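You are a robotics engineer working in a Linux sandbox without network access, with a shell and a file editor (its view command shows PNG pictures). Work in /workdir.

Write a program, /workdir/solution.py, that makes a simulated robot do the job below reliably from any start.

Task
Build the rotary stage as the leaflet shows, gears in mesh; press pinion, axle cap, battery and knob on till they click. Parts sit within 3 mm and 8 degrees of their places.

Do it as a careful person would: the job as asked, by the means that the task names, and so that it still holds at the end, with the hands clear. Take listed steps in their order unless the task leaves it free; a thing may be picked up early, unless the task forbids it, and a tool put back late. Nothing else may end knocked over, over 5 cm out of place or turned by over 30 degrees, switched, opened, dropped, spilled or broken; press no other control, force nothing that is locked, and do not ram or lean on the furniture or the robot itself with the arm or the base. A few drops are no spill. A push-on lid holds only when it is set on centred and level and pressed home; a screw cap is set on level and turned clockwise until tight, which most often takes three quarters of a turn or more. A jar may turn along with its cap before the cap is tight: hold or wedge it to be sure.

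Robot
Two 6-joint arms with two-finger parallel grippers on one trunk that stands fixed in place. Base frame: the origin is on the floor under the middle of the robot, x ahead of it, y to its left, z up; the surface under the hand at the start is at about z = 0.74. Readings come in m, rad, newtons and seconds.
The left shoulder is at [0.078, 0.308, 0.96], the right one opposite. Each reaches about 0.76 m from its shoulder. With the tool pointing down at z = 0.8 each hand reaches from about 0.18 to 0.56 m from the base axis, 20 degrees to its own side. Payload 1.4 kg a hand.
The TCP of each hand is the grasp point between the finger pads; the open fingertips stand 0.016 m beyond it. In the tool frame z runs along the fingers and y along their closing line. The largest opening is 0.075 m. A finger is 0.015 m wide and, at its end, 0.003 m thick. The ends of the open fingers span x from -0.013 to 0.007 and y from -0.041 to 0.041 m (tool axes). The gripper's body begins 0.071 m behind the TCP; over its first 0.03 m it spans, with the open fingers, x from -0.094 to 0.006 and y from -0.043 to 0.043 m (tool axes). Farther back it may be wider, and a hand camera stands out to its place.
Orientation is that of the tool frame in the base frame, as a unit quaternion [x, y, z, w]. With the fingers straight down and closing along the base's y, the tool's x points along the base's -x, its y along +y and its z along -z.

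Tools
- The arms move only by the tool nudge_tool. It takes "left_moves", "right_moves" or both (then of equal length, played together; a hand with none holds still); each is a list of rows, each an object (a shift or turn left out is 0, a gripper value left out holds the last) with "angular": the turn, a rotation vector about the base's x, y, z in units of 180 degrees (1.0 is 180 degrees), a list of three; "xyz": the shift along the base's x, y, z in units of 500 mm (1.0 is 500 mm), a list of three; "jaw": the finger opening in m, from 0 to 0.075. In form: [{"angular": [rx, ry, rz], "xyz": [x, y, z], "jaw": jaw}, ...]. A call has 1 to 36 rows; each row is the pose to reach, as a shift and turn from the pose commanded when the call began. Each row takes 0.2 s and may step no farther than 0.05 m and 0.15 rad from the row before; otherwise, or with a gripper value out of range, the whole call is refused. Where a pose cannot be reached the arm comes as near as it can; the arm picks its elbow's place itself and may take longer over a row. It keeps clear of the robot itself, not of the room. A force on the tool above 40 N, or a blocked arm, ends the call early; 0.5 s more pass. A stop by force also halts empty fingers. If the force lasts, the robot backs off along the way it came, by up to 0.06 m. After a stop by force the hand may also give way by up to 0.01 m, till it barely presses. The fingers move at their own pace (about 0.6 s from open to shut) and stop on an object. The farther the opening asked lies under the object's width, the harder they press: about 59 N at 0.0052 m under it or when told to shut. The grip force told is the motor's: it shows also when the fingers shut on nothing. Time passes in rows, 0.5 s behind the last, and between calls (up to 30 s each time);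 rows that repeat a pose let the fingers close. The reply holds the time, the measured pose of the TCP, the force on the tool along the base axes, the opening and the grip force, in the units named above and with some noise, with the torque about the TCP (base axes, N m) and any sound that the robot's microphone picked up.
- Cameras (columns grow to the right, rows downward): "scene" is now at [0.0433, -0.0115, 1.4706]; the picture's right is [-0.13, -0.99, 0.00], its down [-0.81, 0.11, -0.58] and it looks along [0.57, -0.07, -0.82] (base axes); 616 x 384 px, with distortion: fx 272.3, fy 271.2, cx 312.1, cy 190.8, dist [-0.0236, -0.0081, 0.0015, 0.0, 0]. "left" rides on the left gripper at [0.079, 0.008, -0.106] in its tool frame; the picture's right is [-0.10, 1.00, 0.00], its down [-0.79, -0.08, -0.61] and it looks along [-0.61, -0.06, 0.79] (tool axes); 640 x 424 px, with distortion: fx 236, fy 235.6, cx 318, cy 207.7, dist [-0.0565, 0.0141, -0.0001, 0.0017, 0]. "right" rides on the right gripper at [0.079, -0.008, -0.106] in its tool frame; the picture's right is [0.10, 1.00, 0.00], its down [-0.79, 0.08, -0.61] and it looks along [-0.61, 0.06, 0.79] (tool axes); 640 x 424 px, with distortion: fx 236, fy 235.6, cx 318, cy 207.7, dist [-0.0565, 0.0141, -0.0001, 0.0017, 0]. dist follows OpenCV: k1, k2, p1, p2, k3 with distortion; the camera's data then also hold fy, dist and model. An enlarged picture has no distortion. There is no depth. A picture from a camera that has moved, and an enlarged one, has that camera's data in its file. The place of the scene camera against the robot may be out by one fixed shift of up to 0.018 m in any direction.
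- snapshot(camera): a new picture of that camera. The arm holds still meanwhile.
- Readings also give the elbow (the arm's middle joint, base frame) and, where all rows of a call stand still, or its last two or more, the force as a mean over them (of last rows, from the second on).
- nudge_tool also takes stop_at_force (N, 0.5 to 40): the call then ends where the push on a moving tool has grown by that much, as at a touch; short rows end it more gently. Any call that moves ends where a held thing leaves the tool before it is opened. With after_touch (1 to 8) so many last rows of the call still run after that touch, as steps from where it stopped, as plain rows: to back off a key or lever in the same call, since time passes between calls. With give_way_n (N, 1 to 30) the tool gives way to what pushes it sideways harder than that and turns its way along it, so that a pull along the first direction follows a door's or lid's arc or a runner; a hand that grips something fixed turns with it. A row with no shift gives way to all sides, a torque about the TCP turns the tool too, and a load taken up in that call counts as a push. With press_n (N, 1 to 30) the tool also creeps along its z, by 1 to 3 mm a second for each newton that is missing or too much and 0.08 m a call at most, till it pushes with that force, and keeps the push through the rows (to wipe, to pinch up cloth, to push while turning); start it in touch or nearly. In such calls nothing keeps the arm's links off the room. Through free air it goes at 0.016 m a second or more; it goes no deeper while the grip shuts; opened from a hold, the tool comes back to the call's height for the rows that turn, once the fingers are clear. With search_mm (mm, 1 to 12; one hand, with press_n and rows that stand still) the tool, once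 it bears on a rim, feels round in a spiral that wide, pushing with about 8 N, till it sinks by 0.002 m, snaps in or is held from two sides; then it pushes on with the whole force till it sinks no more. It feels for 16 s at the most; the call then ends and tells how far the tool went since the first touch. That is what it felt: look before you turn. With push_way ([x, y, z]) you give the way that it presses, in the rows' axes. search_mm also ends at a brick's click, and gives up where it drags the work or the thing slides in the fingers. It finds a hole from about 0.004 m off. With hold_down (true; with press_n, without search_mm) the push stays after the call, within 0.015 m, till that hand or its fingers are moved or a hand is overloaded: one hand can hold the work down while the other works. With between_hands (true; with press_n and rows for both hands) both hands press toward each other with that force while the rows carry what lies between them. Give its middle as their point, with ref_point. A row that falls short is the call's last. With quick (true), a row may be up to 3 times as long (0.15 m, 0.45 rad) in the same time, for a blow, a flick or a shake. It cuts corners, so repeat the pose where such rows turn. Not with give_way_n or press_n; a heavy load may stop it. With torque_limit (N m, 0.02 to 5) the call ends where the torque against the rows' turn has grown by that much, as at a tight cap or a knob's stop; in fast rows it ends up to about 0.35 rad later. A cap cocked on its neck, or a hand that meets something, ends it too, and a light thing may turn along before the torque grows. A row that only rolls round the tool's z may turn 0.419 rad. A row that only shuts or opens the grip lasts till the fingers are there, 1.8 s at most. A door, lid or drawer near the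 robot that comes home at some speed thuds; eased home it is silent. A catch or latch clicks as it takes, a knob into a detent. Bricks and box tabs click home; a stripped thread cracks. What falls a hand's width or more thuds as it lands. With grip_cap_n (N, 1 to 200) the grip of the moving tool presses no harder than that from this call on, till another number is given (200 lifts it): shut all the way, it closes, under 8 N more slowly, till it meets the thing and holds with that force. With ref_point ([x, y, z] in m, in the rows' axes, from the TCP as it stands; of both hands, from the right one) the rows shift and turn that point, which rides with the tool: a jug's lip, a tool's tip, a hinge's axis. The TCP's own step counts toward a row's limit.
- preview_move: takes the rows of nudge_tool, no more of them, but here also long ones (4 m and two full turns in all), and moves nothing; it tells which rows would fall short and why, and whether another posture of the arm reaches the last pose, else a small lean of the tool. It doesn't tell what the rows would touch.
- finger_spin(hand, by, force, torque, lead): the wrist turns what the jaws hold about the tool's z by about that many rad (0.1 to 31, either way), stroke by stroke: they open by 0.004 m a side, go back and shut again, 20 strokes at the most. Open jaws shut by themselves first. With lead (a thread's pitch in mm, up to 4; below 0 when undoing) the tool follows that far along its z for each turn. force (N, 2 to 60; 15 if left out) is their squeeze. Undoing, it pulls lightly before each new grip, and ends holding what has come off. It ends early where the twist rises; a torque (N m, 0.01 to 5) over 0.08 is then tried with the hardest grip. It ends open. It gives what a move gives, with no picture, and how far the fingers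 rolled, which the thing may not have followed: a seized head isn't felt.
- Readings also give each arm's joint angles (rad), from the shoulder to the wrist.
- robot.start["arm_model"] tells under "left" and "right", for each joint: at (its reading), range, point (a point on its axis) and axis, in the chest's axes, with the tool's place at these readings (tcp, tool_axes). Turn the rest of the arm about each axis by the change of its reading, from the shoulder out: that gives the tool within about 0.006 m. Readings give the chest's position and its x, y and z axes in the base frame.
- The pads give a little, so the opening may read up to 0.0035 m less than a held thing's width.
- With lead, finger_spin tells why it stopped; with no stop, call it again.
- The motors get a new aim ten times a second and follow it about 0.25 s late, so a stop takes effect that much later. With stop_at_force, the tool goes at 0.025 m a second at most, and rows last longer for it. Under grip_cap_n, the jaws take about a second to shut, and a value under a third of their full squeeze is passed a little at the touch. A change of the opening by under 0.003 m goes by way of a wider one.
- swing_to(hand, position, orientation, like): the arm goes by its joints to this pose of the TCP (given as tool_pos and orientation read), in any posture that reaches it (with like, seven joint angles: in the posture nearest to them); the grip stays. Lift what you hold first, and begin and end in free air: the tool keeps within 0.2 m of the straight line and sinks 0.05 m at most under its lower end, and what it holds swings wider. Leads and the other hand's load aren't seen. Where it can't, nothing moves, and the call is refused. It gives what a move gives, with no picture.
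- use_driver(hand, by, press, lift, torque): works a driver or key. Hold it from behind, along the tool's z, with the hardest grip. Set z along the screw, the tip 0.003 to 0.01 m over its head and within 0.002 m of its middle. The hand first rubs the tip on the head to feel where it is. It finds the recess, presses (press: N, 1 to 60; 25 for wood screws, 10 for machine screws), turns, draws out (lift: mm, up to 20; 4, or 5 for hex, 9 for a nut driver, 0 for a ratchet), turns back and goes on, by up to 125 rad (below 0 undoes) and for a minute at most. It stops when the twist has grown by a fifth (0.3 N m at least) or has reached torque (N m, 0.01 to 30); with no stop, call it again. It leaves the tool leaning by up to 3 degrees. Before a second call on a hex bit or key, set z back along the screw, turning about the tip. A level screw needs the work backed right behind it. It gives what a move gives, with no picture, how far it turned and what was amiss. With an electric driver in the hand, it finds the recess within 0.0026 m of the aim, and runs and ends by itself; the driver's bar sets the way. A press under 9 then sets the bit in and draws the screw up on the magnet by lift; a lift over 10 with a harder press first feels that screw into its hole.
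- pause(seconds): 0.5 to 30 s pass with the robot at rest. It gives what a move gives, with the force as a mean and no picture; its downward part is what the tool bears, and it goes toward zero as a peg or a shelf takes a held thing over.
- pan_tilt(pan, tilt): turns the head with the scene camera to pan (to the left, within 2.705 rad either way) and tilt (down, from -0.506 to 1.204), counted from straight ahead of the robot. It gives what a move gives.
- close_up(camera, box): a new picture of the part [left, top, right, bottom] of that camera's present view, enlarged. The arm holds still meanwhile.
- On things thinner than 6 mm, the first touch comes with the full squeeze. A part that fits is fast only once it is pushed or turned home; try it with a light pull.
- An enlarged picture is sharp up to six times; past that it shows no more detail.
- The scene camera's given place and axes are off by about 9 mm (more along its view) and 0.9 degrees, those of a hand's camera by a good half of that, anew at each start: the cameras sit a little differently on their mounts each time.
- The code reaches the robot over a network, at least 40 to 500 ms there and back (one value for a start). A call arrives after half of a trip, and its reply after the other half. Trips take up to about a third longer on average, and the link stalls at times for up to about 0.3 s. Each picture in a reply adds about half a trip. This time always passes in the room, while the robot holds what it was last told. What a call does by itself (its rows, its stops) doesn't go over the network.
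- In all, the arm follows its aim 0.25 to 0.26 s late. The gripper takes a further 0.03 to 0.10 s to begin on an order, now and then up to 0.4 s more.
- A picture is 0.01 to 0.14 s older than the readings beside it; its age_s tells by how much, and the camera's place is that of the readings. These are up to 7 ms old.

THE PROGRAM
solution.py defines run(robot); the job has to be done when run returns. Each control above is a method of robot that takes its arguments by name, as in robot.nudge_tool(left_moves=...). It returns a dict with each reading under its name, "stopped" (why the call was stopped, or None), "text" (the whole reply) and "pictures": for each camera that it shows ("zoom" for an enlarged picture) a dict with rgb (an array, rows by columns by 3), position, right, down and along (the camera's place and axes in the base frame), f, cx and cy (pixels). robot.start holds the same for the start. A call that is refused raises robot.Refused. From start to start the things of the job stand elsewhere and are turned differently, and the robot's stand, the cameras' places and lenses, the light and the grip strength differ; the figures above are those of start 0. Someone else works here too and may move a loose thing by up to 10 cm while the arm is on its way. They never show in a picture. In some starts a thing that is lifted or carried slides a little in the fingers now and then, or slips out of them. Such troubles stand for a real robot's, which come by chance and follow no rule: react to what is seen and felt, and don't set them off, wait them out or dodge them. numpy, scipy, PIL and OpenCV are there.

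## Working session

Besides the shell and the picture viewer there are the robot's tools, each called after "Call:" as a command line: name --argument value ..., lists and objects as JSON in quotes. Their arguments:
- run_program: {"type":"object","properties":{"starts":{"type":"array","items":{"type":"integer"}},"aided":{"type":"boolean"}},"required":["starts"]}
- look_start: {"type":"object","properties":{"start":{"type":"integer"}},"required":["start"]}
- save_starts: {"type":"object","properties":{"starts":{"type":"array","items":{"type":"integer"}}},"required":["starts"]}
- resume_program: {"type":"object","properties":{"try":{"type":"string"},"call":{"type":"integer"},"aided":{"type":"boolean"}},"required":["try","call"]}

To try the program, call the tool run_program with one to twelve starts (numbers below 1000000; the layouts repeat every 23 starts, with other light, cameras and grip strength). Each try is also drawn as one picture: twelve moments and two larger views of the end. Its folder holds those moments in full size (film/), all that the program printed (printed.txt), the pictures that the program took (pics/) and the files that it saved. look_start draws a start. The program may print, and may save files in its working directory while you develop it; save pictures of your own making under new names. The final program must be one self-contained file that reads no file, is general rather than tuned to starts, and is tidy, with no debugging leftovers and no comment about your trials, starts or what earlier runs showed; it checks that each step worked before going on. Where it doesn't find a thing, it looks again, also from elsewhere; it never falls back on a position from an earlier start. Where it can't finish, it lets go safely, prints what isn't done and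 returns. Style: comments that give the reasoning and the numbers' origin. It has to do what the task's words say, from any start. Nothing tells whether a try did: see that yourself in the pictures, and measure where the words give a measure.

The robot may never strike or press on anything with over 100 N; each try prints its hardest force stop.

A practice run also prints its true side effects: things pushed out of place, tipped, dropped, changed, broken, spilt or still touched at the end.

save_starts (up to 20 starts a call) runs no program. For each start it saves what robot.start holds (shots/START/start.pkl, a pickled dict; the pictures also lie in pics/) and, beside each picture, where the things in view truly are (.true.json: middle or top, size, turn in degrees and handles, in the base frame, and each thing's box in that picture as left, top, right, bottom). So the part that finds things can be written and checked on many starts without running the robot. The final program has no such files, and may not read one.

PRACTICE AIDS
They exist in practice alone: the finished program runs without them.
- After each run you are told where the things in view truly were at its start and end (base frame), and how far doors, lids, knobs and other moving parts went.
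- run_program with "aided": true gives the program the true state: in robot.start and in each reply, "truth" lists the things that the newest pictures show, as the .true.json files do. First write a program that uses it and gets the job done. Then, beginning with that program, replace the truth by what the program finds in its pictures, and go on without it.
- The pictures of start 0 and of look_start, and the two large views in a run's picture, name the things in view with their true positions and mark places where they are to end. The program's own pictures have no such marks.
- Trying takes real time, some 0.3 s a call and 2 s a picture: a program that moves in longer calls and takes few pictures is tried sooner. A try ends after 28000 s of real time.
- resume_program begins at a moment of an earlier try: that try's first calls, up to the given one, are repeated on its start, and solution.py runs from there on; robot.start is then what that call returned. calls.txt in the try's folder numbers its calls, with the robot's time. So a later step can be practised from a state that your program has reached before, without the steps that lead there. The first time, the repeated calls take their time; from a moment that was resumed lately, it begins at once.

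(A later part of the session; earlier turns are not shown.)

```bash
cd /workdir; cat src/c_vision.py src/e_plan.py
```

```text
# ---------------------------------------------------------------- fitting shapes to pictures

class View:
    """An enlarged picture, which is a plain pinhole picture."""

    def __init__(self, picture):
        self.rgb = picture["rgb"].astype(np.float32)
        self.size = np.array(self.rgb.shape[1::-1])
        self.f, self.centre = picture["f"], np.array([picture["cx"], picture["cy"]])
        self.camera = camera_pose(picture)
        self.blind, self.height_doubt = [], 2.5  # what rides with the camera; how sure its height is (mm)

    def pixels(self, points):
        return self.centre + self.f * points[..., :2] / np.maximum(points[..., 2:], 1.0)

    def rays(self, pixels):
        flat = (np.asarray(pixels, float) - self.centre) / self.f
        return np.concatenate([flat, np.ones(flat.shape[:-1] + (1,))], -1)

    def likeliest(self, point, guess, spreads):
        """Of the points in line with the camera and the one given, that nearest to a guess with these spreads."""
        ray = (point - self.camera[:3, 3]) / spreads
        return self.camera[:3, 3] + ray * spreads * (ray @ ((guess - self.camera[:3, 3]) / spreads)) / (ray @ ray)

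    def holds(self, pixels, border):
        return np.all((pixels >= border) & (pixels <= self.size - 1 - border), -1)

    def colours(self, pixels, blur=0.0):
        image = cv2.GaussianBlur(self.rgb, (0, 0), blur) if blur > 0.4 else self.rgb
        pixels = pixels.astype(np.float32)
        return cv2.remap(image, pixels[..., 0], pixels[..., 1], cv2.INTER_LINEAR, borderMode=cv2.BORDER_REPLICATE)


def camera_pose(picture):
    left, _, right = np.linalg.svd(np.array([picture["right"], picture["down"], picture["along"]]).T)
    return pose(1000 * np.array(picture["position"]), left @ right)


def in_line(camera, point, height):
    """The point at that height which is in line with the camera and the point given."""
    ray = unit(point - camera[:3, 3])
    return camera[:3, 3] + ray * (height - camera[2, 3]) / min(ray[2], -0.05)


def hidden(points, others):
    """Which points (camera frame) lie behind one of the others, given as (solids, pose) pairs."""
    result = np.zeros(len(points), bool)
    for solids, frame in others:
        back = inverse(frame)
        local = carry(back, points)
        for solid in solids:
            result |= solid.hides(local, back[:3, 3])
    return result


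class Edges:
    """The points of a body's edges that a view should show, with their normals in the picture."""

    def __init__(self, view, solids, frame, others=(), step=2.0, border=4):
        rows = np.vstack([solid.edges(inverse(frame)[:3, 3], step) for solid in solids])
        points = carry(frame, rows[:, :3])
        pixels = view.pixels(points)
        along = view.pixels(points + 0.1 * rows[:, 3:6] @ frame[:3, :3].T) - pixels
        out = view.pixels(points + 0.1 * rows[:, 6:9] @ frame[:3, :3].T) - pixels
        normals = unit(along[:, ::-1] * (1, -1))
        normals *= np.where(np.einsum("ij,ij->i", normals, out) < 0, -1, 1)[:, None]
        # An edge seen nearly end on has no clear direction in the picture.
        keep = (points[:, 2] > 20) & view.holds(pixels, border)
        keep &= np.linalg.norm(along, axis=1) * points[:, 2] / view.f > 0.025
        keep[keep] = ~hidden(points[keep], [(solids, frame), *others])
        self.view, self.keep, self.points, self.depths = view, keep, rows[keep, :3], points[keep, 2]
        self.pixels, self.normals, self.mix = pixels[keep], normals[keep], rows[keep, 9].astype(int)

    def falls(self, pixels, blur):
        """How much each edge's mix falls across it at these pixels (edges x places x 2)."""
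        across = self.normals[:, None] * max(1.0, blur)
        change = self.view.colours(pixels - across, blur) - self.view.colours(pixels + across, blur)
        fall = np.einsum("ijk,ik->ij", change, MIX_WEIGHTS[self.mix])
        return np.where((self.mix == MIX_NAMES.index(EITHER))[:, None], np.abs(fall), fall)

    def seek(self, reach):
        """Finds the best edge within reach (pixels) of each point: its offset, and its worth from 0 to 1."""
        stride = max(0.5, reach / 10)
        offsets = np.arange(-math.ceil(reach / stride) - 1, math.ceil(reach / stride) + 2) * stride
        fall = self.falls(self.pixels[:, None] + offsets[:, None] * self.normals[:, None], max(0.8, stride))
        mid = fall[:, 1:-1]
        peaks = (mid >= fall[:, :-2]) & (mid > fall[:, 2:]) & (mid > FAINTEST)
        merit = peaks * np.sqrt(np.clip(mid, 0, 60)) * np.exp(-0.5 * (offsets[1:-1] / (0.6 * reach)) ** 2)
        row, best = np.arange(len(fall)), merit.argmax(1) + 1
        before, top, after = fall[row, best - 1], fall[row, best], fall[row, best + 1]
        offset = offsets[best] + stride * np.clip(0.5 * (after - before) / np.maximum(2 * top - before - after, 1e-3), -1, 1)
        return offset, (merit.max(1) > 0) * np.clip(top / CLEAR, 0, 1)


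FAINTEST, CLEAR = 2.5, 14.0  # grey levels across an edge: just above the grain, and beyond doubt


def doubt(shift, turn, axes=np.eye(3)):
    """The weights of a prior pose from its spreads (mm, degrees), each one number or three along axes."""
    weights = np.zeros((6, 6))
    weights[:3, :3] = axes @ np.diag(np.ones(3) / np.square(turn)) @ axes.T
    weights[3:, 3:] = axes @ np.diag(np.ones(3) / np.square(shift)) @ axes.T
    return weights


class Fit:
    """The pose in the camera's frame at which a body's edges lie on those of one or more views.

    The prior pose counts with the weights given, for turns about pivot. Each round seeks edges within
    a smaller reach (mm across the line of sight). Afterward, share tells how much of the outline
    was found where it should be, found how many mm of edge that is, and spread how sure the pose is.
    """

    def __init__(self, views, solids, prior, weights, pivot, reaches, others=(), begin=None, step=1.5):
        self.frame = prior if begin is None else begin
        self.share, self.found, self.spread = 0.0, 0.0, np.linalg.inv(weights)
        for reach in reaches:
            marks = [self.gather(view, solids, others, step * max(1.0, reach / 2), reach) for view in views]
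            marks = np.vstack(marks)
            if len(marks) < 6:
                self.share = self.found = 0.0
                return
            for narrow in (1.0, 0.7, 0.5, 0.35, 0.35):
                miss = self.improve(marks, prior, weights, pivot, narrow)
            good = (marks[:, 6] > 0.25) & (np.abs(miss) < np.maximum(0.3 * marks[:, 8], 2 * marks[:, 7]))
            self.share, self.found = good.mean(), good.sum() * step * max(1.0, reach / 2)
            self.marks, self.good = marks, good

    def gather(self, view, solids, others, step, reach):
        """Rows of (point, normal, place of the edge found, worth, noise, reach), as tangents of angles."""
        edges = Edges(view, solids, self.frame, others, step)
        if not len(edges.points):
            return np.zeros((0, 9))
        pixels = max(2.0, reach * view.f / np.median(edges.depths))
        offset, worth = edges.seek(pixels)
        place = np.einsum("ij,ij->i", edges.normals, edges.pixels - view.centre) + offset
        # Neighbouring points share their errors, so noise is per 4 mm of edge: 0.3 pixels and 0.06 mm.
        noise = np.hypot(np.hypot(0.3, 0.04 * pixels) / view.f, 0.06 / edges.depths)
        return np.c_[edges.points, edges.normals, place / view.f, worth, noise * max(1.0, 4 / step) ** 0.5,
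                     np.full(len(place), pixels / view.f)]

    def improve(self, marks, prior, weights, pivot, narrow):
        """One Gauss-Newton step, with Tukey's weights against edges of other things."""
        points, normals = carry(self.frame, marks[:, :3]), marks[:, 3:5]
        centre = carry(self.frame @ inverse(prior), pivot)
        place = np.einsum("ij,ij->i", normals, points[:, :2] / points[:, 2:])
        miss = marks[:, 5] - place
        slope = np.c_[normals, -place] / points[:, 2:]
        jacobian = np.c_[np.radians(np.cross(points - centre, slope)), slope]
        limit = np.maximum(1.5 * narrow * marks[:, 8], 2 * marks[:, 7])
        weight = marks[:, 6] * np.clip(1 - (miss / limit) ** 2, 0, 1) ** 2 / marks[:, 7] ** 2
        off = np.r_[spin_of(self.frame[:3, :3] @ prior[:3, :3].T), centre - pivot]
        self.spread = np.linalg.inv(jacobian.T @ (weight[:, None] * jacobian) + weights)
        change = self.spread @ (jacobian.T @ (weight * miss) - weights @ off)
        self.frame = pose(change[3:]) @ turned(self.frame, change[:3], centre)
        return miss


def sweep(view, solids, frames, reach, others=(), step=3.0, keep=1):
    """Slides trial poses over the picture by up to reach (mm). Gives the best as (pose slid, trial pose)."""
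    results = []
    for frame in frames:
        edges = Edges(view, solids, frame, others, step)
        if len(edges.points) < 6:
            continue
        depth = np.median(edges.depths)
        stride = max(1.0, reach * view.f / depth / 12)
        grid = np.arange(-12, 13) * stride
        shifts = np.stack(np.meshgrid(grid, grid), -1).reshape(-1, 2)
        score = np.tanh(edges.falls(edges.pixels[:, None] + shifts, 0.7 * stride) / (1.5 * CLEAR)).mean(0)
        best = score.argmax()
        middle = edges.pixels.mean(0)
        ray, moved = view.rays(middle), view.rays(middle + shifts[best])
        results.append((score[best], pose(depth * (moved - ray)) @ frame, frame))
    return [result[1:] for result in sorted(results, key=lambda result: -result[0])[:keep]]


# ---------------------------------------------------------------- choosing hand and grip

# The stretch of table that belongs to this job, in the base's frame: the table ends before it, the
# leaflet stands behind it, and other work lies to both sides.
NEAR, FAR = np.array([-560, -235]), np.array([560, 275])

TILTS = (-20, -10, 0, 10, 20, 27, 33, 38, 42, 46, 50, 53, 56)
PICK_ROOM, RELEASE_ROOM = 14, 6  # how much wider than the part the fingers stand (mm)

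# Rolled on its side, the hand can take the platter by the rim, which is in reach 100 mm sooner than the
# bar between its windows. At this tilt the gripper just clears the table. With the fingertips' middle at
# this place in the platter's frame, the pads overlap the rim by 20 mm and touch it when so far apart.
RIM_TILT, RIM_TIP, RIM_SPAN = 58, (-62.3, 0, -1.3), 21.8

# A cost of 1 stands for a posture that is a little awkward. A new grip or a drag is worth a few of those.
DETOUR, DRAG, LAST_RESORT, IMPOSSIBLE = 2.0, 3.5, 10.0, 1e3


def on_table(points, border=0):
    return np.all(points[..., :2] > NEAR + border) and np.all(points[..., :2] < FAR - border)


def gripper_points(opening):
    """Points on the outside of fingers, body, wrist and camera in the tool's frame, some 5 mm apart below."""
    rings = np.vstack([np.linspace(FINGER[0], FINGER[1], 7), np.linspace(FINGER[1], FINGER[2], 7)[1:]])
    skin = np.vstack([np.linspace(rings[:, k], rings[:, k + 1], count, endpoint=False).reshape(-1, 3)
                      for k, count in enumerate((2, 5, 2))] + [rings[:, 3]]) + (0, opening / 2, 0)
    body = [(x, y, z) for y in np.linspace(-50, 50, 9) for x, z in
            [(8, -104), (8, -83), *[(x, -62) for x in np.linspace(-94, 8, 8)]]]
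    flanks = list(itertools.product(np.linspace(-94, 8, 8), (-50, 50), np.linspace(-115, -75, 4)))
    wrist = [(x, y, z) for x, y in circle(38, (-44, 0), 12) for z in (-135, -160, -185)]
    case = np.array([(62, -119), (96, -93), (110, -111), (76, -137)])  # 42 x 42 x 23 mm, behind the lens
    camera = [(x, y, z) for y in (-21, -7, 7, 21) for k in range(3) for x, z in np.linspace(case[k], case[k + 1], 4)]
    stalk = np.linspace((8, 0, -102), (62, 0, -102), 6)
    return np.vstack([skin, skin * (1, -1, 1), body, flanks, wrist, camera, stalk])


class Relief:
    """The heights of the things on a 1 mm grid, grown sideways by each of the margins."""

    MARGINS, CORNER, SIZE = (1, 2, 4, 6, 9), np.array([-750, -550]), np.array([1500, 950])

    def __init__(self, things):
        # The leaflet's easel leans back from a line 250 mm behind the middle of the base.
        x, y = np.meshgrid(*(start + np.arange(count) for start, count in zip(self.CORNER, self.SIZE)))
        heights = np.maximum(TABLE, np.where(np.abs(x) < 250, 1.5 * (y - 250), TABLE)).astype(np.float32)
        blocks = []
        for solids, frame in things:
            for solid in solids:
                corners = carry(frame, solid.corners)
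                outline = corners[:solid.count] if lean(frame) < 3 else corners[ConvexHull(corners[:, :2]).vertices]
                blocks.append((corners[:, 2].max(), np.round(outline[:, :2] - self.CORNER).astype(np.int32)))
        for top, outline in sorted(blocks, key=lambda block: block[0]):
            cv2.fillPoly(heights, [outline], float(top))
        self.grown = [cv2.dilate(heights, cv2.getStructuringElement(cv2.MORPH_ELLIPSE, (2 * margin + 1,) * 2)).ravel()
                      for margin in self.MARGINS]

    def cells(self, points):
        cells = np.clip(np.round(points[..., :2] - self.CORNER).astype(int), 0, self.SIZE - 1)
        return cells[..., 1] * self.SIZE[0] + cells[..., 0]

    def bare(self, outline):
        """Whether the table is bare within an outline and for 4 mm around it."""
        rim = np.linspace(outline, np.roll(outline, 1, 0), 8).reshape(-1, outline.shape[1])
        points = np.linspace(rim.mean(0), rim, 4)
        return on_table(points, 25) and self.grown[2][self.cells(points)].max() <= TABLE

    def clearance(self, tools, opening):
        """The least gap (mm) at each tool pose. Fingertips may come right down on what is below them."""
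        local = gripper_points(opening)
        points = (local @ tools[:, :3, :3].transpose(0, 2, 1) + tools[:, None, :3, 3]).astype(np.float32)
        cells, ease = self.cells(points), np.where(local[:, 2] > -5, 30, 1)
        gaps = [np.minimum(margin, (points[..., 2] - grown[cells] + 0.5) * ease)
                for margin, grown in zip(self.MARGINS, self.grown)]
        return np.max(gaps, 0).min(1)


def upright_grip(tilt, low, past):
    """The tool's pose in a part's frame with the lowest corner of the fingertips at height low.

    The part's axis runs through the middle of upright pads, and ever nearer to that corner the more
    they lean, so that the pads bear on it as far down as they can. On flat sides the whole
    overlap bears, so there leaning pads had better reach on past the axis.
    """
    turn = tool_turn(0, tilt)
    ahead = past * max(0, tilt) / max(TILTS) - math.copysign(5 - abs(tilt) / 12, tilt)
    return pose((ahead, 0, low) - turn @ FINGER[0, 0 if tilt >= 0 else 3], turn)


class Move:
    """One hand taking a part to a goal, with grip as the tool's pose in the part's frame.

    A drag has no width, and a shift for its goal.
    """

    def __init__(self, cost, hand, grip, width, goal, to_seat=False):
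        self.cost, self.hand, self.grip, self.width, self.goal, self.to_seat = cost, hand, grip, width, goal, to_seat


class Stop:
    """A pose for a part, with the cost of each grip there and the cost of the way on to the seat."""

    def __init__(self, frame, costs, onward):
        self.frame, self.costs, self.onward = frame, costs, onward
        self.least = costs.min(2)  # a grip's twins are all one to the part


class Planner:
    """Finds the easiest way to its seat for one part, with either hand, among the things given."""

    def __init__(self, hands, part, things, failed):
        self.hands, self.kind, self.frame, self.failed = hands, part.kind, part.frame, failed
        self.relief, self.toppled, kind = Relief(things), lean(part.frame) > 45, part.kind
        grips = [(pose(turn=spin(turn)) @ upright_grip(tilt, *hold), width, 0.1 * rank)
                 for turn, width in kind.grips if turn != ON_SIDE for tilt in TILTS for rank, hold in enumerate(kind.holds)]
        self.for_seat = len(grips)
        if self.toppled:
            # The hand can lean from -40 to 53 degrees over the table, which just turns a part by a quarter.
            grips += [(pose(kind.middle, spin(turn) @ tool_turn(0, tilt + quarter)) @ pose((1.5, 0, 2 - TIP[2])), width, 0.3)
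                      for turn, width in kind.grips for tilt in (0, 20, 38, 50, 53) for quarter in range(0, 360, 90)]
        if kind.name == "platter":
            grips += [(upright(0, 0, 0, yaw) @ pose(RIM_TIP, tool_turn(0, RIM_TILT, roll)) @ pose(-TIP), RIM_SPAN, 0.0)
                      for yaw in range(0, 180, 10) for roll in (90, -90)]
        self.twins = np.array([upright(0, 0, 0, yaw) for yaw in range(0, 360, kind.period or 10)])
        grips, self.widths, self.dislike = (np.array(column) for column in zip(*grips))
        self.grips = self.twins @ grips[:, None]

    def effort(self, hand, tools, openings):
        """How awkward each tool pose is, from the arm's posture and the room around the hand."""
        # Nearly upright fingers bear best on a part and give the camera its best view.
        down = -tools[..., 2, 2]
        cost = np.where(down < 0.42, IMPOSSIBLE, (np.degrees(np.arccos(np.clip(down, -1, 1))) / 55) ** 2)
        for rise, least_bend in ((0, LEAST_BEND + 5), (35, LEAST_BEND - 3)):
            # A nearly straight elbow has little reach to spare, and turns small errors into large ones. The
            # reach is only known to some 8 mm, so the last of it isn't ruled out.
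            angles = hand.angles_for(raised(tools, rise))
            bend, slack = angles[..., 2], np.delete(np.minimum(angles - LOWEST, HIGHEST - angles), 2, -1).min(-1)
            cost += np.where((bend + rise == 0) | (bend > 150) | (slack < 3), IMPOSSIBLE, LAST_RESORT * (bend < least_bend)
                             + (np.maximum(0, 45 - bend) / 17) ** 3 / 2 + (np.maximum(0, 14 - slack) / 8) ** 2 / 2)
        for opening in np.unique(openings):
            chosen = (cost < IMPOSSIBLE) & (openings == opening)
            if chosen.any():
                gap = self.relief.clearance(tools[chosen], opening)
                cost[chosen] += np.where(gap < 1, IMPOSSIBLE, ((9 - gap) / 4) ** 2)
        for tool in (tool for other, tool in self.failed if other is hand):
            # Where a hand has failed, it had better come in turned by 25 degrees or more.
            near = np.linalg.norm(tools[..., :2, 3] - tool[:2, 3], axis=-1) < 45
            cost += 2 * near * np.exp(-np.square(tools[..., :3, :3] - tool[:3, :3]).sum((-1, -2)) / 0.25)
        return cost

    def stop(self, frame, room=PICK_ROOM, onward=IMPOSSIBLE):
        tools = frame @ self.grips
        # The pads should close on the level, except on the platter's rim.
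        extra = self.dislike[:, None] + (self.widths[:, None] != RIM_SPAN) * (tools[..., 2, 1] / 0.2) ** 2
        return Stop(frame, np.array([self.effort(hand, tools, self.widths[:, None] + room) + extra for hand in self.hands]), onward)

    def best(self, start, stops):
        """The move from start to one of the stops that costs least with all that follows it."""
        total = np.array([start.least + stop.least + stop.onward for stop in stops])
        index, side, grip = np.unravel_index(total.argmin(), total.shape)
        first, second = start.costs[side, grip].argmin(), stops[index].costs[side, grip].argmin()
        goal = stops[index].frame @ self.twins[second] @ inverse(self.twins[first])
        return Move(total.min(), self.hands[side], self.grips[grip, first], self.widths[grip], goal, index == 0)

    def halts(self):
        """Poses on bare table near the base in which the part can be gripped anew."""
        shoulders, kind, spots = np.array([hand.shoulder[:2, 3] for hand in self.hands]), self.kind, []
        for spot in sorted(itertools.product(range(-225, 226, 15), range(-180, 166, 15)),
                           key=lambda spot: np.linalg.norm(shoulders - spot, axis=1).max()):
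            if all(math.dist(spot, other) > 55 for other in spots) and self.relief.bare(circle(min(kind.size + 19, 90), spot, 12)):
                spots.append(spot)
        rests = [rest for rest in kind.rests if np.abs(rest[2, :3]).max() > 0.99] if self.toppled else kind.rests[:1]
        return [upright(*spot, kind.level, yaw) @ rest for spot in spots[:6 if self.toppled else 16] for rest in rests
                for yaw in (kind.yaws(rest, 30) if kind.period == 180 or 45 < lean(rest) < 135 else [0])]

    def behind(self, turns, way):
        """Tool poses in which shut fingers stand ready to push the part that way.

        Their last 14 mm are centred on the line of the push. They stand 2 mm off the part, or rest on its
        edge. The gear is too wide to reach behind, but steady enough to be drawn by a fingertip in its bore.
        """
        if self.kind.name == "gear":
            return np.array([pose(carry(self.frame, UP * self.kind.catches[0]) - turn @ SHUT_TIP, turn) for turn in turns])
        tools = np.array([pose(carry(self.frame, UP * height) - turn @ (SHUT_TIP - 7 * UP), turn)
                          for height in self.kind.catches for turn in turns])
        points = gripper_points(0) @ tools[:, :3, :3].transpose(0, 2, 1) + tools[:, None, :3, 3]
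        sides, back = np.array([-toward(heading(way) + angle) for angle in range(-84, 85, 7)]), 0
        for solid in self.kind.solids:
            corners = carry(self.frame, solid.corners)
            within = ((corners @ sides.T).max(0) + 2 - points @ sides.T) / -(sides @ way)
            back = np.maximum(back, (within.min(-1) * (points[..., 2] < corners[:, 2].max() - 2.5)).max(-1))
        tools[:, :3, 3] -= back[:, None] * way
        return tools

    def best_drag(self, hand, stops, move):
        """The move given, or a better one in which shut fingers push the part straight over bare table.

        Rolled on its side, the hand reaches some 60 mm farther. Where no one push brings the part
        within a grip, the one that brings it nearest will do.
        """
        outward, shut = (self.frame - hand.shoulder)[:3, 3] * (1, 1, 0), np.zeros(1)
        turns = [tool_turn(heading(outward) + yaw, tilt, roll) for yaw in (0, 25, -25) for tilt in (30, 38, 45, 52, 58, 64)
                 for roll in (0, 90, -90, 105, -105)]
        outline = carry(self.frame, self.kind.corners[:self.kind.solids[0].count])
        for angle in sorted(range(-90, 91, 10), key=abs):
            way = -toward(heading(outward) + angle)
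            tools = self.behind(turns, way)
            costs = self.effort(hand, tools, shut)
            for length in range(20, 250, 15):
                costs = np.maximum(costs, self.effort(hand, pose(length * way) @ tools, shut))
                spent = DRAG + costs.min() + length / 80
                if spent > min(move.cost, IMPOSSIBLE) or not self.relief.bare(outline + length * way):
                    break
                rest = self.best(self.stop(pose(length * way) @ self.frame), stops).cost
                total = spent + min(rest, np.linalg.norm(outward + length * way) / 5)
                if total < move.cost:
                    move = Move(total, hand, inverse(self.frame) @ tools[costs.argmin()], 0, length * way)
        return move

    def first_move(self, seat):
        """The move to the seat or, where that is awkward, one after which the rest is easier."""
        start, stops = self.stop(self.frame), [self.stop(seat, RELEASE_ROOM, 0)]
        stops[0].least[:, self.for_seat:] = IMPOSSIBLE
        move, placing = self.best(start, stops), stops[0].least.min()
        if move.cost > start.least.min() + placing + DETOUR or move.cost > placing + DRAG:
            stops += [self.stop(halt) for halt in self.halts()]
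            for _ in range(3 if self.toppled else 1):
                for stop in stops[1:]:
                    # The platter had better not be carried across the stage by its rim.
                    across = self.kind.name == "platter" and stop.frame[0, 3] * self.frame[0, 3] < 0
                    stop.onward = self.best(stop, stops).cost + DETOUR * (1 + across)
            move = self.best(start, stops)
        if move.cost > placing + DRAG and self.kind.catches and lean(self.frame) < 3:
            for hand in self.hands:
                move = self.best_drag(hand, stops, move)
        return move
```

```bash
cd /workdir; cat src/d_arm.py
```

```text
# ---------------------------------------------------------------- the arms

# From the robot's arm model: each joint's offset from the one before with the arm straight up, its
# axis and its range. Angles count from that upright posture.
UPPER_ARM, FOREARM, WRIST, WRIST_TO_TCP = 264.0, 252.24, 74.0, np.array([44, 0, 166.3])
OFFSETS = [(0, 0, 0), (20, 0, 0), (0, 0, UPPER_ARM), (0, 0, FOREARM), (0, 0, WRIST), (0, 0, 0)]
AXES = np.array([(0, 0, 1), (0, 1, 0), (0, 1, 0), (0, 1, 0), (-1, 0, 0), (0, 0, -1)], float)
LOWEST, HIGHEST = np.array([-120, -88, 0, -74, -88, -118]), np.array([120, 118, 161, 101.8, 88, 118])
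LEAST_BEND = 16  # of the elbow; that is 5 mm short of full stretch, near which the arm swings about
SHOULDERS = {"left": (60, 300, 960), "right": (60, -300, 960)}
BENCH = 740.0  # the table's height in the robot's frame, as the robot is told it
DECK = [Solid(oblong(346, 1000), 800, 858)]  # what the arms stand on, and the gap that they keep to it
DOWN = np.diag([-1.0, 1.0, -1.0])
TIP, SHUT_TIP = np.array([0, 0, 15.8]), FINGER[0].mean(0) * (1, 0, 1)


def tool_turn(yaw, tilt, roll=0.0):
    """Fingers down and facing yaw, then swung forward by tilt, then rolled about their own line."""
    return spin((0, 0, yaw)) @ spin((0, -tilt, 0)) @ DOWN @ spin((0, 0, roll))


def joint_frames(angles):
    """The frames of the six joints and of the tool, from the shoulder."""
    frames = [np.eye(4)]
    for offset, axis, angle in zip(OFFSETS, AXES, angles):
        frames.append(frames[-1] @ pose(offset, spin(axis * angle)))
    return frames[1:] + [frames[-1] @ pose(WRIST_TO_TCP)]


def joint_angles(tools):
    """The inverse of joint_frames for any number of tool poses. Out of reach, the elbow comes out as 0."""
    turn = tools[..., :3, :3] @ DOWN
    wrist = tools[..., :3, 3] - tools[..., :3, :3] @ WRIST_TO_TCP
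    swing = np.arctan2(wrist[..., 1], wrist[..., 0])
    cos, sin = np.cos(swing)[..., None], np.sin(swing)[..., None]
    ahead, aside = cos * turn[..., 0, :] + sin * turn[..., 1, :], cos * turn[..., 1, :] - sin * turn[..., 0, :]
    pitch = np.arctan2(ahead[..., 2], turn[..., 2, 2])
    out = np.hypot(wrist[..., 0], wrist[..., 1]) - OFFSETS[1][0] + WRIST * np.sin(pitch)
    up = wrist[..., 2] + WRIST * np.cos(pitch)
    elbow = np.arccos(np.clip((out ** 2 + up ** 2 - UPPER_ARM ** 2 - FOREARM ** 2) / (2 * UPPER_ARM * FOREARM), -1, 1))
    lift = np.arctan2(out, up) - np.arctan2(FOREARM * np.sin(elbow), UPPER_ARM + FOREARM * np.cos(elbow))
    return np.degrees(np.stack([swing, lift, elbow, pitch + np.pi - lift - elbow,
                                -np.arcsin(np.clip(aside[..., 2], -1, 1)), np.arctan2(aside[..., 0], aside[..., 1])], -1))


def gravity_levers(angles):
    """How far out the hand hangs from the shoulder, elbow and wrist, in units of 100 mm."""
    frames = joint_frames(angles)
    weight = carry(frames[-1], (-40, 0, -120))
    return np.array([0, *[(weight - frame[:3, 3]) @ toward(angles[0]) for frame in frames[1:4]], 0, 0]) / 100


class Trouble(Exception):
    """A step did not go as it should; the caller decides how to go on."""


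class Link:
    """The robot, with its newest readings and what its microphone has picked up."""

    def __init__(self, robot):
        self.robot, self.reply, self.clicked = robot, robot.start, False

    def call(self, name, **arguments):
        try:
            reply = getattr(self.robot, name)(**arguments)
        except self.robot.Refused as refusal:
            raise Trouble(f"the robot refused {name}: {refusal}") from None
        # A catch snaps as it takes and pops as it lets go; what is heard last holds.
        for sound in re.findall("snap|click|pop", str(reply.get("heard"))):
            self.clicked = sound != "pop"
        return reply

    def act(self, name, **arguments):
        """A call that gives new readings. Tells why it was stopped, if it was."""
        self.reply = self.call(name, **arguments)
        return self.reply["stopped"]

    def enlarge(self, camera, centre, half_width):
        """A picture of the camera's view around a pixel; the box is kept within the view."""
        size = np.array(self.robot.start["pictures"][camera]["rgb"].shape[1::-1])
        half = np.clip(half_width, size[0] / 12, size[0] / 2) * size / size[0]
        centre = np.clip(centre, half, size - half)
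        box = [int(value) for value in (*(centre - half), *(centre + half))]
        return View(self.call("close_up", camera=camera, box=box)["pictures"]["zoom"])

    def picture(self, camera, frame, points, margin):
        """A picture that holds the points and margin (mm) around them, from a camera at frame."""
        lens, local = self.robot.start["pictures"][camera], carry(inverse(frame), points)
        depths = np.maximum(local[:, 2:], 30)
        pixels, border = lens["f"] * local[:, :2] / depths + (lens["cx"], lens["cy"]), lens["f"] * margin / depths
        low, high = (pixels - border).min(0), (pixels + border).max(0)
        return self.enlarge(camera, (low + high) / 2, np.max((high - low) * (0.5, 0.78)))


class Hand:
    """One arm, steered by where its tool truly is in the base's frame rather than by its readings.

    The difference is learnt from pictures of the base with a Kalman filter. Its state holds where the
    shoulder stands, each joint's offset and sag, the turn of the camera on its mount, and a local rest
    (backlash and all else) that fades as the hand moves on.
    """

    STAND, OFFSET, SAG, MOUNT, LOCAL = slice(0, 3), slice(3, 9), slice(9, 15), slice(15, 18), slice(18, 24)
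    SPREADS = np.array([12, 12, 8] + [2, 3, 3, 3, 3, 3.5] + [0.4] * 6 + [0.5] * 3 + [0.2] * 3 + [1.3] * 3)

    def __init__(self, link, side):
        self.link, self.side, self.shoulder = link, side, pose(UP * (TABLE - BENCH)) @ pose(SHOULDERS[side])
        self.given_mount = inverse(self.reading) @ camera_pose(link.robot.start["pictures"][side])
        self.mount, self.state, self.spread = self.given_mount, np.zeros(24), np.diag(self.SPREADS ** 2)
        self.part, self.held, self.width = None, None, 0  # what the fingers hold, its pose in them, its width
        self.placed = False  # till the base is found, the robot's own axes stand in for its frame

    def stand(self, robot_frame):
        """Takes the robot's pose in the base's frame, which is only roughly known, and learns anew."""
        self.shoulder, self.placed = robot_frame @ pose(SHOULDERS[self.side]), True
        self.state, self.spread = np.zeros(24), np.diag(self.SPREADS ** 2)

    def told(self, name):
        return np.array(self.link.reply[f"{self.side}_{name}"])

    @property
    def reading(self):
        return pose(1000 * self.told("tool_pos"), Rotation.from_quat(self.told("orientation")).as_matrix())

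    @property
    def opening(self):
        return 1000 * float(self.told("grip_width"))

    @property
    def push(self):
        """How hard the tool presses down (N). Upright forces show little of the joints' friction."""
        return float(self.told("ft_force")[2])

    @property
    def dangle(self):
        """How far the load hangs lower than it lay. Only the platter does, when held by its 8 mm rim."""
        return 85 * bool(self.part and self.width < 10)

    @property
    def tool(self):
        return self.true_pose(self.reading, self.state)

    def true_pose(self, reading, state):
        angles = joint_angles(pose(np.negative(SHOULDERS[self.side])) @ reading)
        angles = angles + state[self.OFFSET] + state[self.SAG] * gravity_levers(angles)
        tool = pose(state[self.STAND]) @ self.shoulder @ joint_frames(angles)[-1]
        local = state[self.LOCAL]
        return pose(local[3:]) @ turned(tool, local[:3], tool[:3, 3])

    def eye(self, state=None):
        """The camera's pose in the tool's frame."""
        return turned(self.mount, (self.state if state is None else state)[self.MOUNT], TIP)

    def angles_for(self, tools):
        """Near enough the joint readings at which the tool takes these poses."""
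        angles = joint_angles(inverse(pose(self.state[self.STAND]) @ self.shoulder) @ tools)
        usual_levers = np.array([0, 4.8, 2.6, 0.3, 0, 0])
        return angles - (self.state[self.OFFSET] + self.state[self.SAG] * usual_levers) * (angles[..., 2:3] > 0)

    def reading_for(self, tool):
        reading = pose(SHOULDERS[self.side]) @ joint_frames(self.angles_for(tool))[-1]
        for _ in range(3):
            reading = reading @ inverse(self.true_pose(reading, self.state)) @ tool
        return reading

    # Moves. They count from the pose that is read rather than from the one last commanded: the
    # friction offset between the two then cancels as long as the joints keep their direction.

    def send(self, readings, jaw=None, **options):
        """Plays one row for each pose, in calls of 20 rows so that no turn nears half a circle."""
        start = before = self.reading
        for first in range(0, len(readings), 20):
            batch = readings[first:first + 20]
            rows = [{"xyz": ((row[:3, 3] - start[:3, 3]) / 500).tolist(),
                     "angular": (spin_of(row[:3, :3] @ start[:3, :3].T) / 180).tolist(),
                     **({} if jaw is None else {"jaw": float(np.clip(jaw, 0, 75)) / 1000})} for row in batch]
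            stopped, start = self.link.act("nudge_tool", **{f"{self.side}_moves": rows}, **options), batch[-1]
            if stopped:
                break
        # The local error keeps for about 100 mm; any move may cross the backlash.
        gone = np.linalg.norm(self.reading[:3, 3] - before[:3, 3]) + 3 * np.linalg.norm(spin_of(inverse(before) @ self.reading))
        kept = np.r_[np.ones(18), np.full(6, math.exp(-gone / 100))]
        self.state, self.spread = kept * self.state, np.outer(kept, kept) * self.spread
        self.spread += np.diag(self.SPREADS ** 2 * np.r_[np.zeros(18), np.maximum(1 - kept[18:] ** 2, 0.3)])
        return stopped

    def rows_through(self, readings, stride):
        """Cuts straight lines through the poses into rows of 8 degrees and, for TCP and wrist, stride (mm) at most.

        Near full stretch the elbow turns fast, and is held to a degree for every 4 mm of stride. The last
        row is held while the arm catches up and stops swinging: 0.2 s, and 0.8 s at full speed.
        """
        rows, last, points = [], self.reading, [np.zeros(3), -WRIST_TO_TCP - WRIST * UP]
        for goal in readings:
            shift, turn = goal[:3, 3] - last[:3, 3], spin_of(goal[:3, :3] @ last[:3, :3].T)
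            far = np.linalg.norm(carry(goal, points) - carry(last, points), axis=1).max()
            bend = np.ptp(joint_angles(pose(np.negative(SHOULDERS[self.side])) @ np.array([last, goal]))[:, 2])
            count = math.ceil(max(far / stride, 4 * bend / stride, np.linalg.norm(turn) / 8, 1e-6))
            rows += [pose(last[:3, 3] + shift * k / count, spin(turn * k / count) @ last[:3, :3])
                     for k in range(1, count + 1)]
            last = goal
        return rows + rows[-1:] * (1 + stride // 15)

    def move(self, *tools, stride=20, jaw=None, **options):
        """Goes straight through the poses. Tells why it was stopped, if it was."""
        if self.angles_for(tools[-1])[2] < LEAST_BEND - 4:
            raise Trouble(f"the {self.side} arm doesn't reach that far")
        return self.send(self.rows_through([self.reading_for(tool) for tool in tools], stride), jaw, **options)

    def shift(self, by, **options):
        return self.move(self.within_reach(pose(by) @ self.tool), **options)

    def lower_to(self, tool):
        """Comes straight down from 8 mm above or more, so that each joint ends on the same side of its friction.

        Tells whether it met something.
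        """
        return self.move(raised(tool, max(8, self.tool[2, 3] - tool[2, 3])), tool, stride=8) or self.push > 12

    def set_jaw(self, opening):
        self.send([self.reading] * 2, opening)

    def touch_down(self):
        """Sinks in short steps, by 35 mm at the most, till the tool bears on something."""
        for _ in range(14):
            if self.push > 4 or self.shift(-2.5 * UP):
                break

    def ease(self):
        """Takes the push off, so that the arm doesn't spring when it lets go."""
        for _ in range(5):
            if self.push < 4:
                break
            self.shift(UP * self.push * 0.6)

    def travel(self, goal, height, jaw=None):
        """Rises to height (of the TCP), swings over the goal and comes down on it.

        The swing blends joint angles and corrects the place to an arc about the shoulder, so it
        neither leaves the arm's reach nor takes the wrist round through its stop. It comes no
        nearer to the leaflet than its ends do.
        """
        start = self.tool
        ends = [self.within_reach(pose(UP * max(0, height - end[2, 3])) @ end) for end in (start, goal)]
        angles = [self.angles_for(end) for end in ends]
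        heights = [self.reading_for(end)[2, 3] for end in ends]
        over = []
        for share in np.linspace(0, 1, 2 + int(np.abs(angles[1] - angles[0]).max() / 7))[1:-1]:
            reading = pose(SHOULDERS[self.side]) @ joint_frames(angles[0] + share * (angles[1] - angles[0]))[-1]
            reading[2, 3] = max(reading[2, 3], min(heights))
            beyond = self.true_pose(reading, self.state)[1, 3] - max(start[1, 3], goal[1, 3], 140)
            over.append(pose(-self.shoulder[1, :3] * max(0, beyond) * self.placed) @ reading)
        path = [self.reading_for(ends[0]), *over, self.reading_for(ends[1]), self.reading_for(goal)]
        if self.send(self.rows_through(path, 30 if self.part else 45), jaw):
            raise Trouble(f"the {self.side} arm was stopped on its way: {self.link.reply['stopped']}")

    def within_reach(self, tool, bend=LEAST_BEND):
        """The pose, drawn in toward the shoulder as far as it takes to keep the elbow bent."""
        inward = unit((self.shoulder[:3, 3] - tool[:3, 3]) * (1, 1, 0))
        for _ in range(150):
            if self.angles_for(tool)[2] > bend:
                break
            tool = pose(2 * inward) @ tool
        return tool

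    # Pictures

    def look(self, points, margin):
        """A picture of the points. Its camera pose is the true one, and it notes the reading."""
        view = self.link.picture(self.side, self.tool @ self.eye(), np.atleast_2d(points), margin)
        view.reading = view.camera @ inverse(self.given_mount)
        view.camera, view.blind = self.true_pose(view.reading, self.state) @ self.eye(), self.in_the_way()
        return view

    def in_the_way(self, margin=1.5, load=True):
        """The fingers and their load, as things that hide others from the hand's camera."""
        frame = inverse(self.eye())
        things = [(fingers(self.opening, margin=margin), frame)]
        return things + ([(self.part.kind.solids, frame @ self.held)] if self.part and load else [])

    def find_fingers(self):
        """Finds where the camera truly sits. The gap between the open fingers gives its distance."""
        view, prior, solids = self.look(carry(self.tool, TIP), 62), inverse(self.given_mount), fingers(self.opening, DARK)
        trials = [pose(prior[:3, 3] * more) @ prior for more in np.arange(-0.1, 0.11, 0.025)]
        fit = max((Fit([view], solids, prior, doubt(6, 0.1), carry(prior, TIP), (3, 2, 1, 0.7, 0.5), begin=begin, step=0.5)
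                   for begin, _ in sweep(view, solids, trials, 12, step=1.0, keep=2)), key=lambda fit: fit.share)
        if fit.share < 0.45:
            raise Trouble(f"the {self.side} camera doesn't show its fingers clearly")
        self.mount = inverse(fit.frame)

    def check_grip(self):
        """The opening reads up to 3.5 mm under a held part's width; empty fingers shut further."""
        if not self.width - 5 < self.opening < self.width + 3:
            raise Trouble(f"the {self.part.kind.name} is not in the fingers as it should be")

    def see_load(self):
        """Measures how the part sits in the fingers. If it isn't as gripped, it may have slid down or swung.

        What lies behind it can hide or mimic its edges, so in doubt a picture from higher up is taken too.
        """
        kind, tool, pads, views = self.part.kind, inverse(self.eye()), 8 * UP, []

        def fit_from(held, views, slide, swing, reaches=(3, 2, 1.2, 0.8)):
            # The pads leave it free only in their own plane; teeth also roll between them.
            axes = views[-1].camera[:3, :3].T @ spin(UP * heading(self.tool[:3, 1]))
            weights = doubt((0.6, *slide), (swing, 0.4, 2 if 0 < kind.period < 180 else 0.4), axes)
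            return Fit(views, kind.solids, tool @ held, weights, carry(tool, pads), reaches, others, step=0.7)

        def as_gripped(views):
            # Seen from the side, a part's distance and lean are vague, and a loose fit may wander off.
            tight, loose = fit_from(self.held, views, (0.6, 2), 0.3, (2, 1.2, 0.8)), fit_from(self.held, views, (2, 2), 1.5)
            return loose if loose.share > tight.share + 0.07 else tight

        for rise in (0, 25):
            if rise:
                self.shift(rise * UP)
            self.check_grip()
            views.append(self.look(carry(self.tool @ self.held, kind.middle) - 6 * UP, kind.size + 16))
            others = self.in_the_way(1.0, load=False)
            fit = as_gripped(views[-1:])
            if fit.share > 0.7:
                break
        else:
            trials = [tool @ turned(pose(-self.tool[2, :3] * drop) @ self.held, (0, angle, 0), pads)
                      for drop in range(0, 25, 4) for angle in range(-24, 25, 8)]
            slid = [fit_from(self.eye() @ begin, views, (4, 4), 5)
                    for view in views for begin, _ in sweep(view, kind.solids, trials, 5, others, 1.0, keep=3)]
            fit = as_gripped(views)
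            fit = max([fit, *(other for other in slid if other.share > fit.share + 0.15)], key=lambda fit: fit.share)
        held = self.eye() @ fit.frame
        note("  load", f"{fit.share:.2f}", "slid", held[:3, 3] - self.held[:3, 3], "turn", spin_of(held[:3, :3] @ self.held[:3, :3].T), "views", len(views))  #DBG
        if fit.share < 0.5:
            raise Trouble(f"the {self.side} camera doesn't show the {kind.name} in the fingers")
        self.held = held

    def find_base(self, view, parts, pivot, learn=True):
        """Sets a view's camera right by the base and the parts that sit on it. Tells whether it could.

        An arm that presses on something bends by 0.25 mm a newton, and nothing is learnt from that.
        """
        def seen(state):
            return inverse(self.true_pose(view.reading, state) @ self.eye(state))

        def apart(frame, other):
            return np.r_[spin_of(frame[:3, :3] @ other[:3, :3].T), carry(frame, pivot) - carry(other, pivot)]

        def slopes(state):
            return np.array([apart(seen(state + 0.01 * step), seen(state)) for step in np.eye(24)]).T / 0.01

        prior, slope = seen(self.state), slopes(self.state)
        expected = slope @ self.spread @ slope.T + (0 if learn else np.diag([0.5] * 3 + [3] * 3) ** 2)
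        solids = BASE + [solid for part in parts for solid in part.landmarks]
        others = view.blind + [(part.kind.solids, prior @ part.frame) for part in parts if part is not self.part]

        def fit_from(begin, reaches):
            return Fit([view], solids, prior, np.linalg.inv(expected), carry(prior, pivot), reaches, others, begin)

        fit = fit_from(prior, (5, 3, 1.5, 0.8))
        if fit.share < 0.75:
            # Most errors only shift the picture. For the rest, poses all over the range expected are tried.
            draws = np.random.default_rng(0).multivariate_normal(np.zeros(6), 1.5 * expected, 40)
            trials = [prior, *(pose(draw[3:]) @ turned(prior, draw[:3], carry(prior, pivot)) for draw in draws)]
            fits = [fit_from(begin, (10, 6, 4, 3, 1.5, 0.8)) for begin, _ in sweep(view, solids, trials, 35, others, keep=5)]
            fit = max([fit, *(other for other in fits if other.share > max(0.6, fit.share))], key=lambda fit: fit.share)
        note("  base", f"{fit.share:.2f}", fit.found, apart(fit.frame, prior)) if fit.share < 0.75 else 0  #DBG
        if fit.share < 0.5 or fit.found < 80:
            return False
        if learn:
            state = self.state
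            for _ in range(3):
                slope = slopes(state)
                expected = slope @ self.spread @ slope.T
                gain = self.spread @ slope.T @ np.linalg.inv(expected)
                state = self.state + gain @ (apart(fit.frame, seen(state)) + slope @ (state - self.state))
            self.state, self.spread = state, self.spread - gain @ (expected - fit.spread) @ gain.T
        view.camera = inverse(fit.frame)
        return True
```

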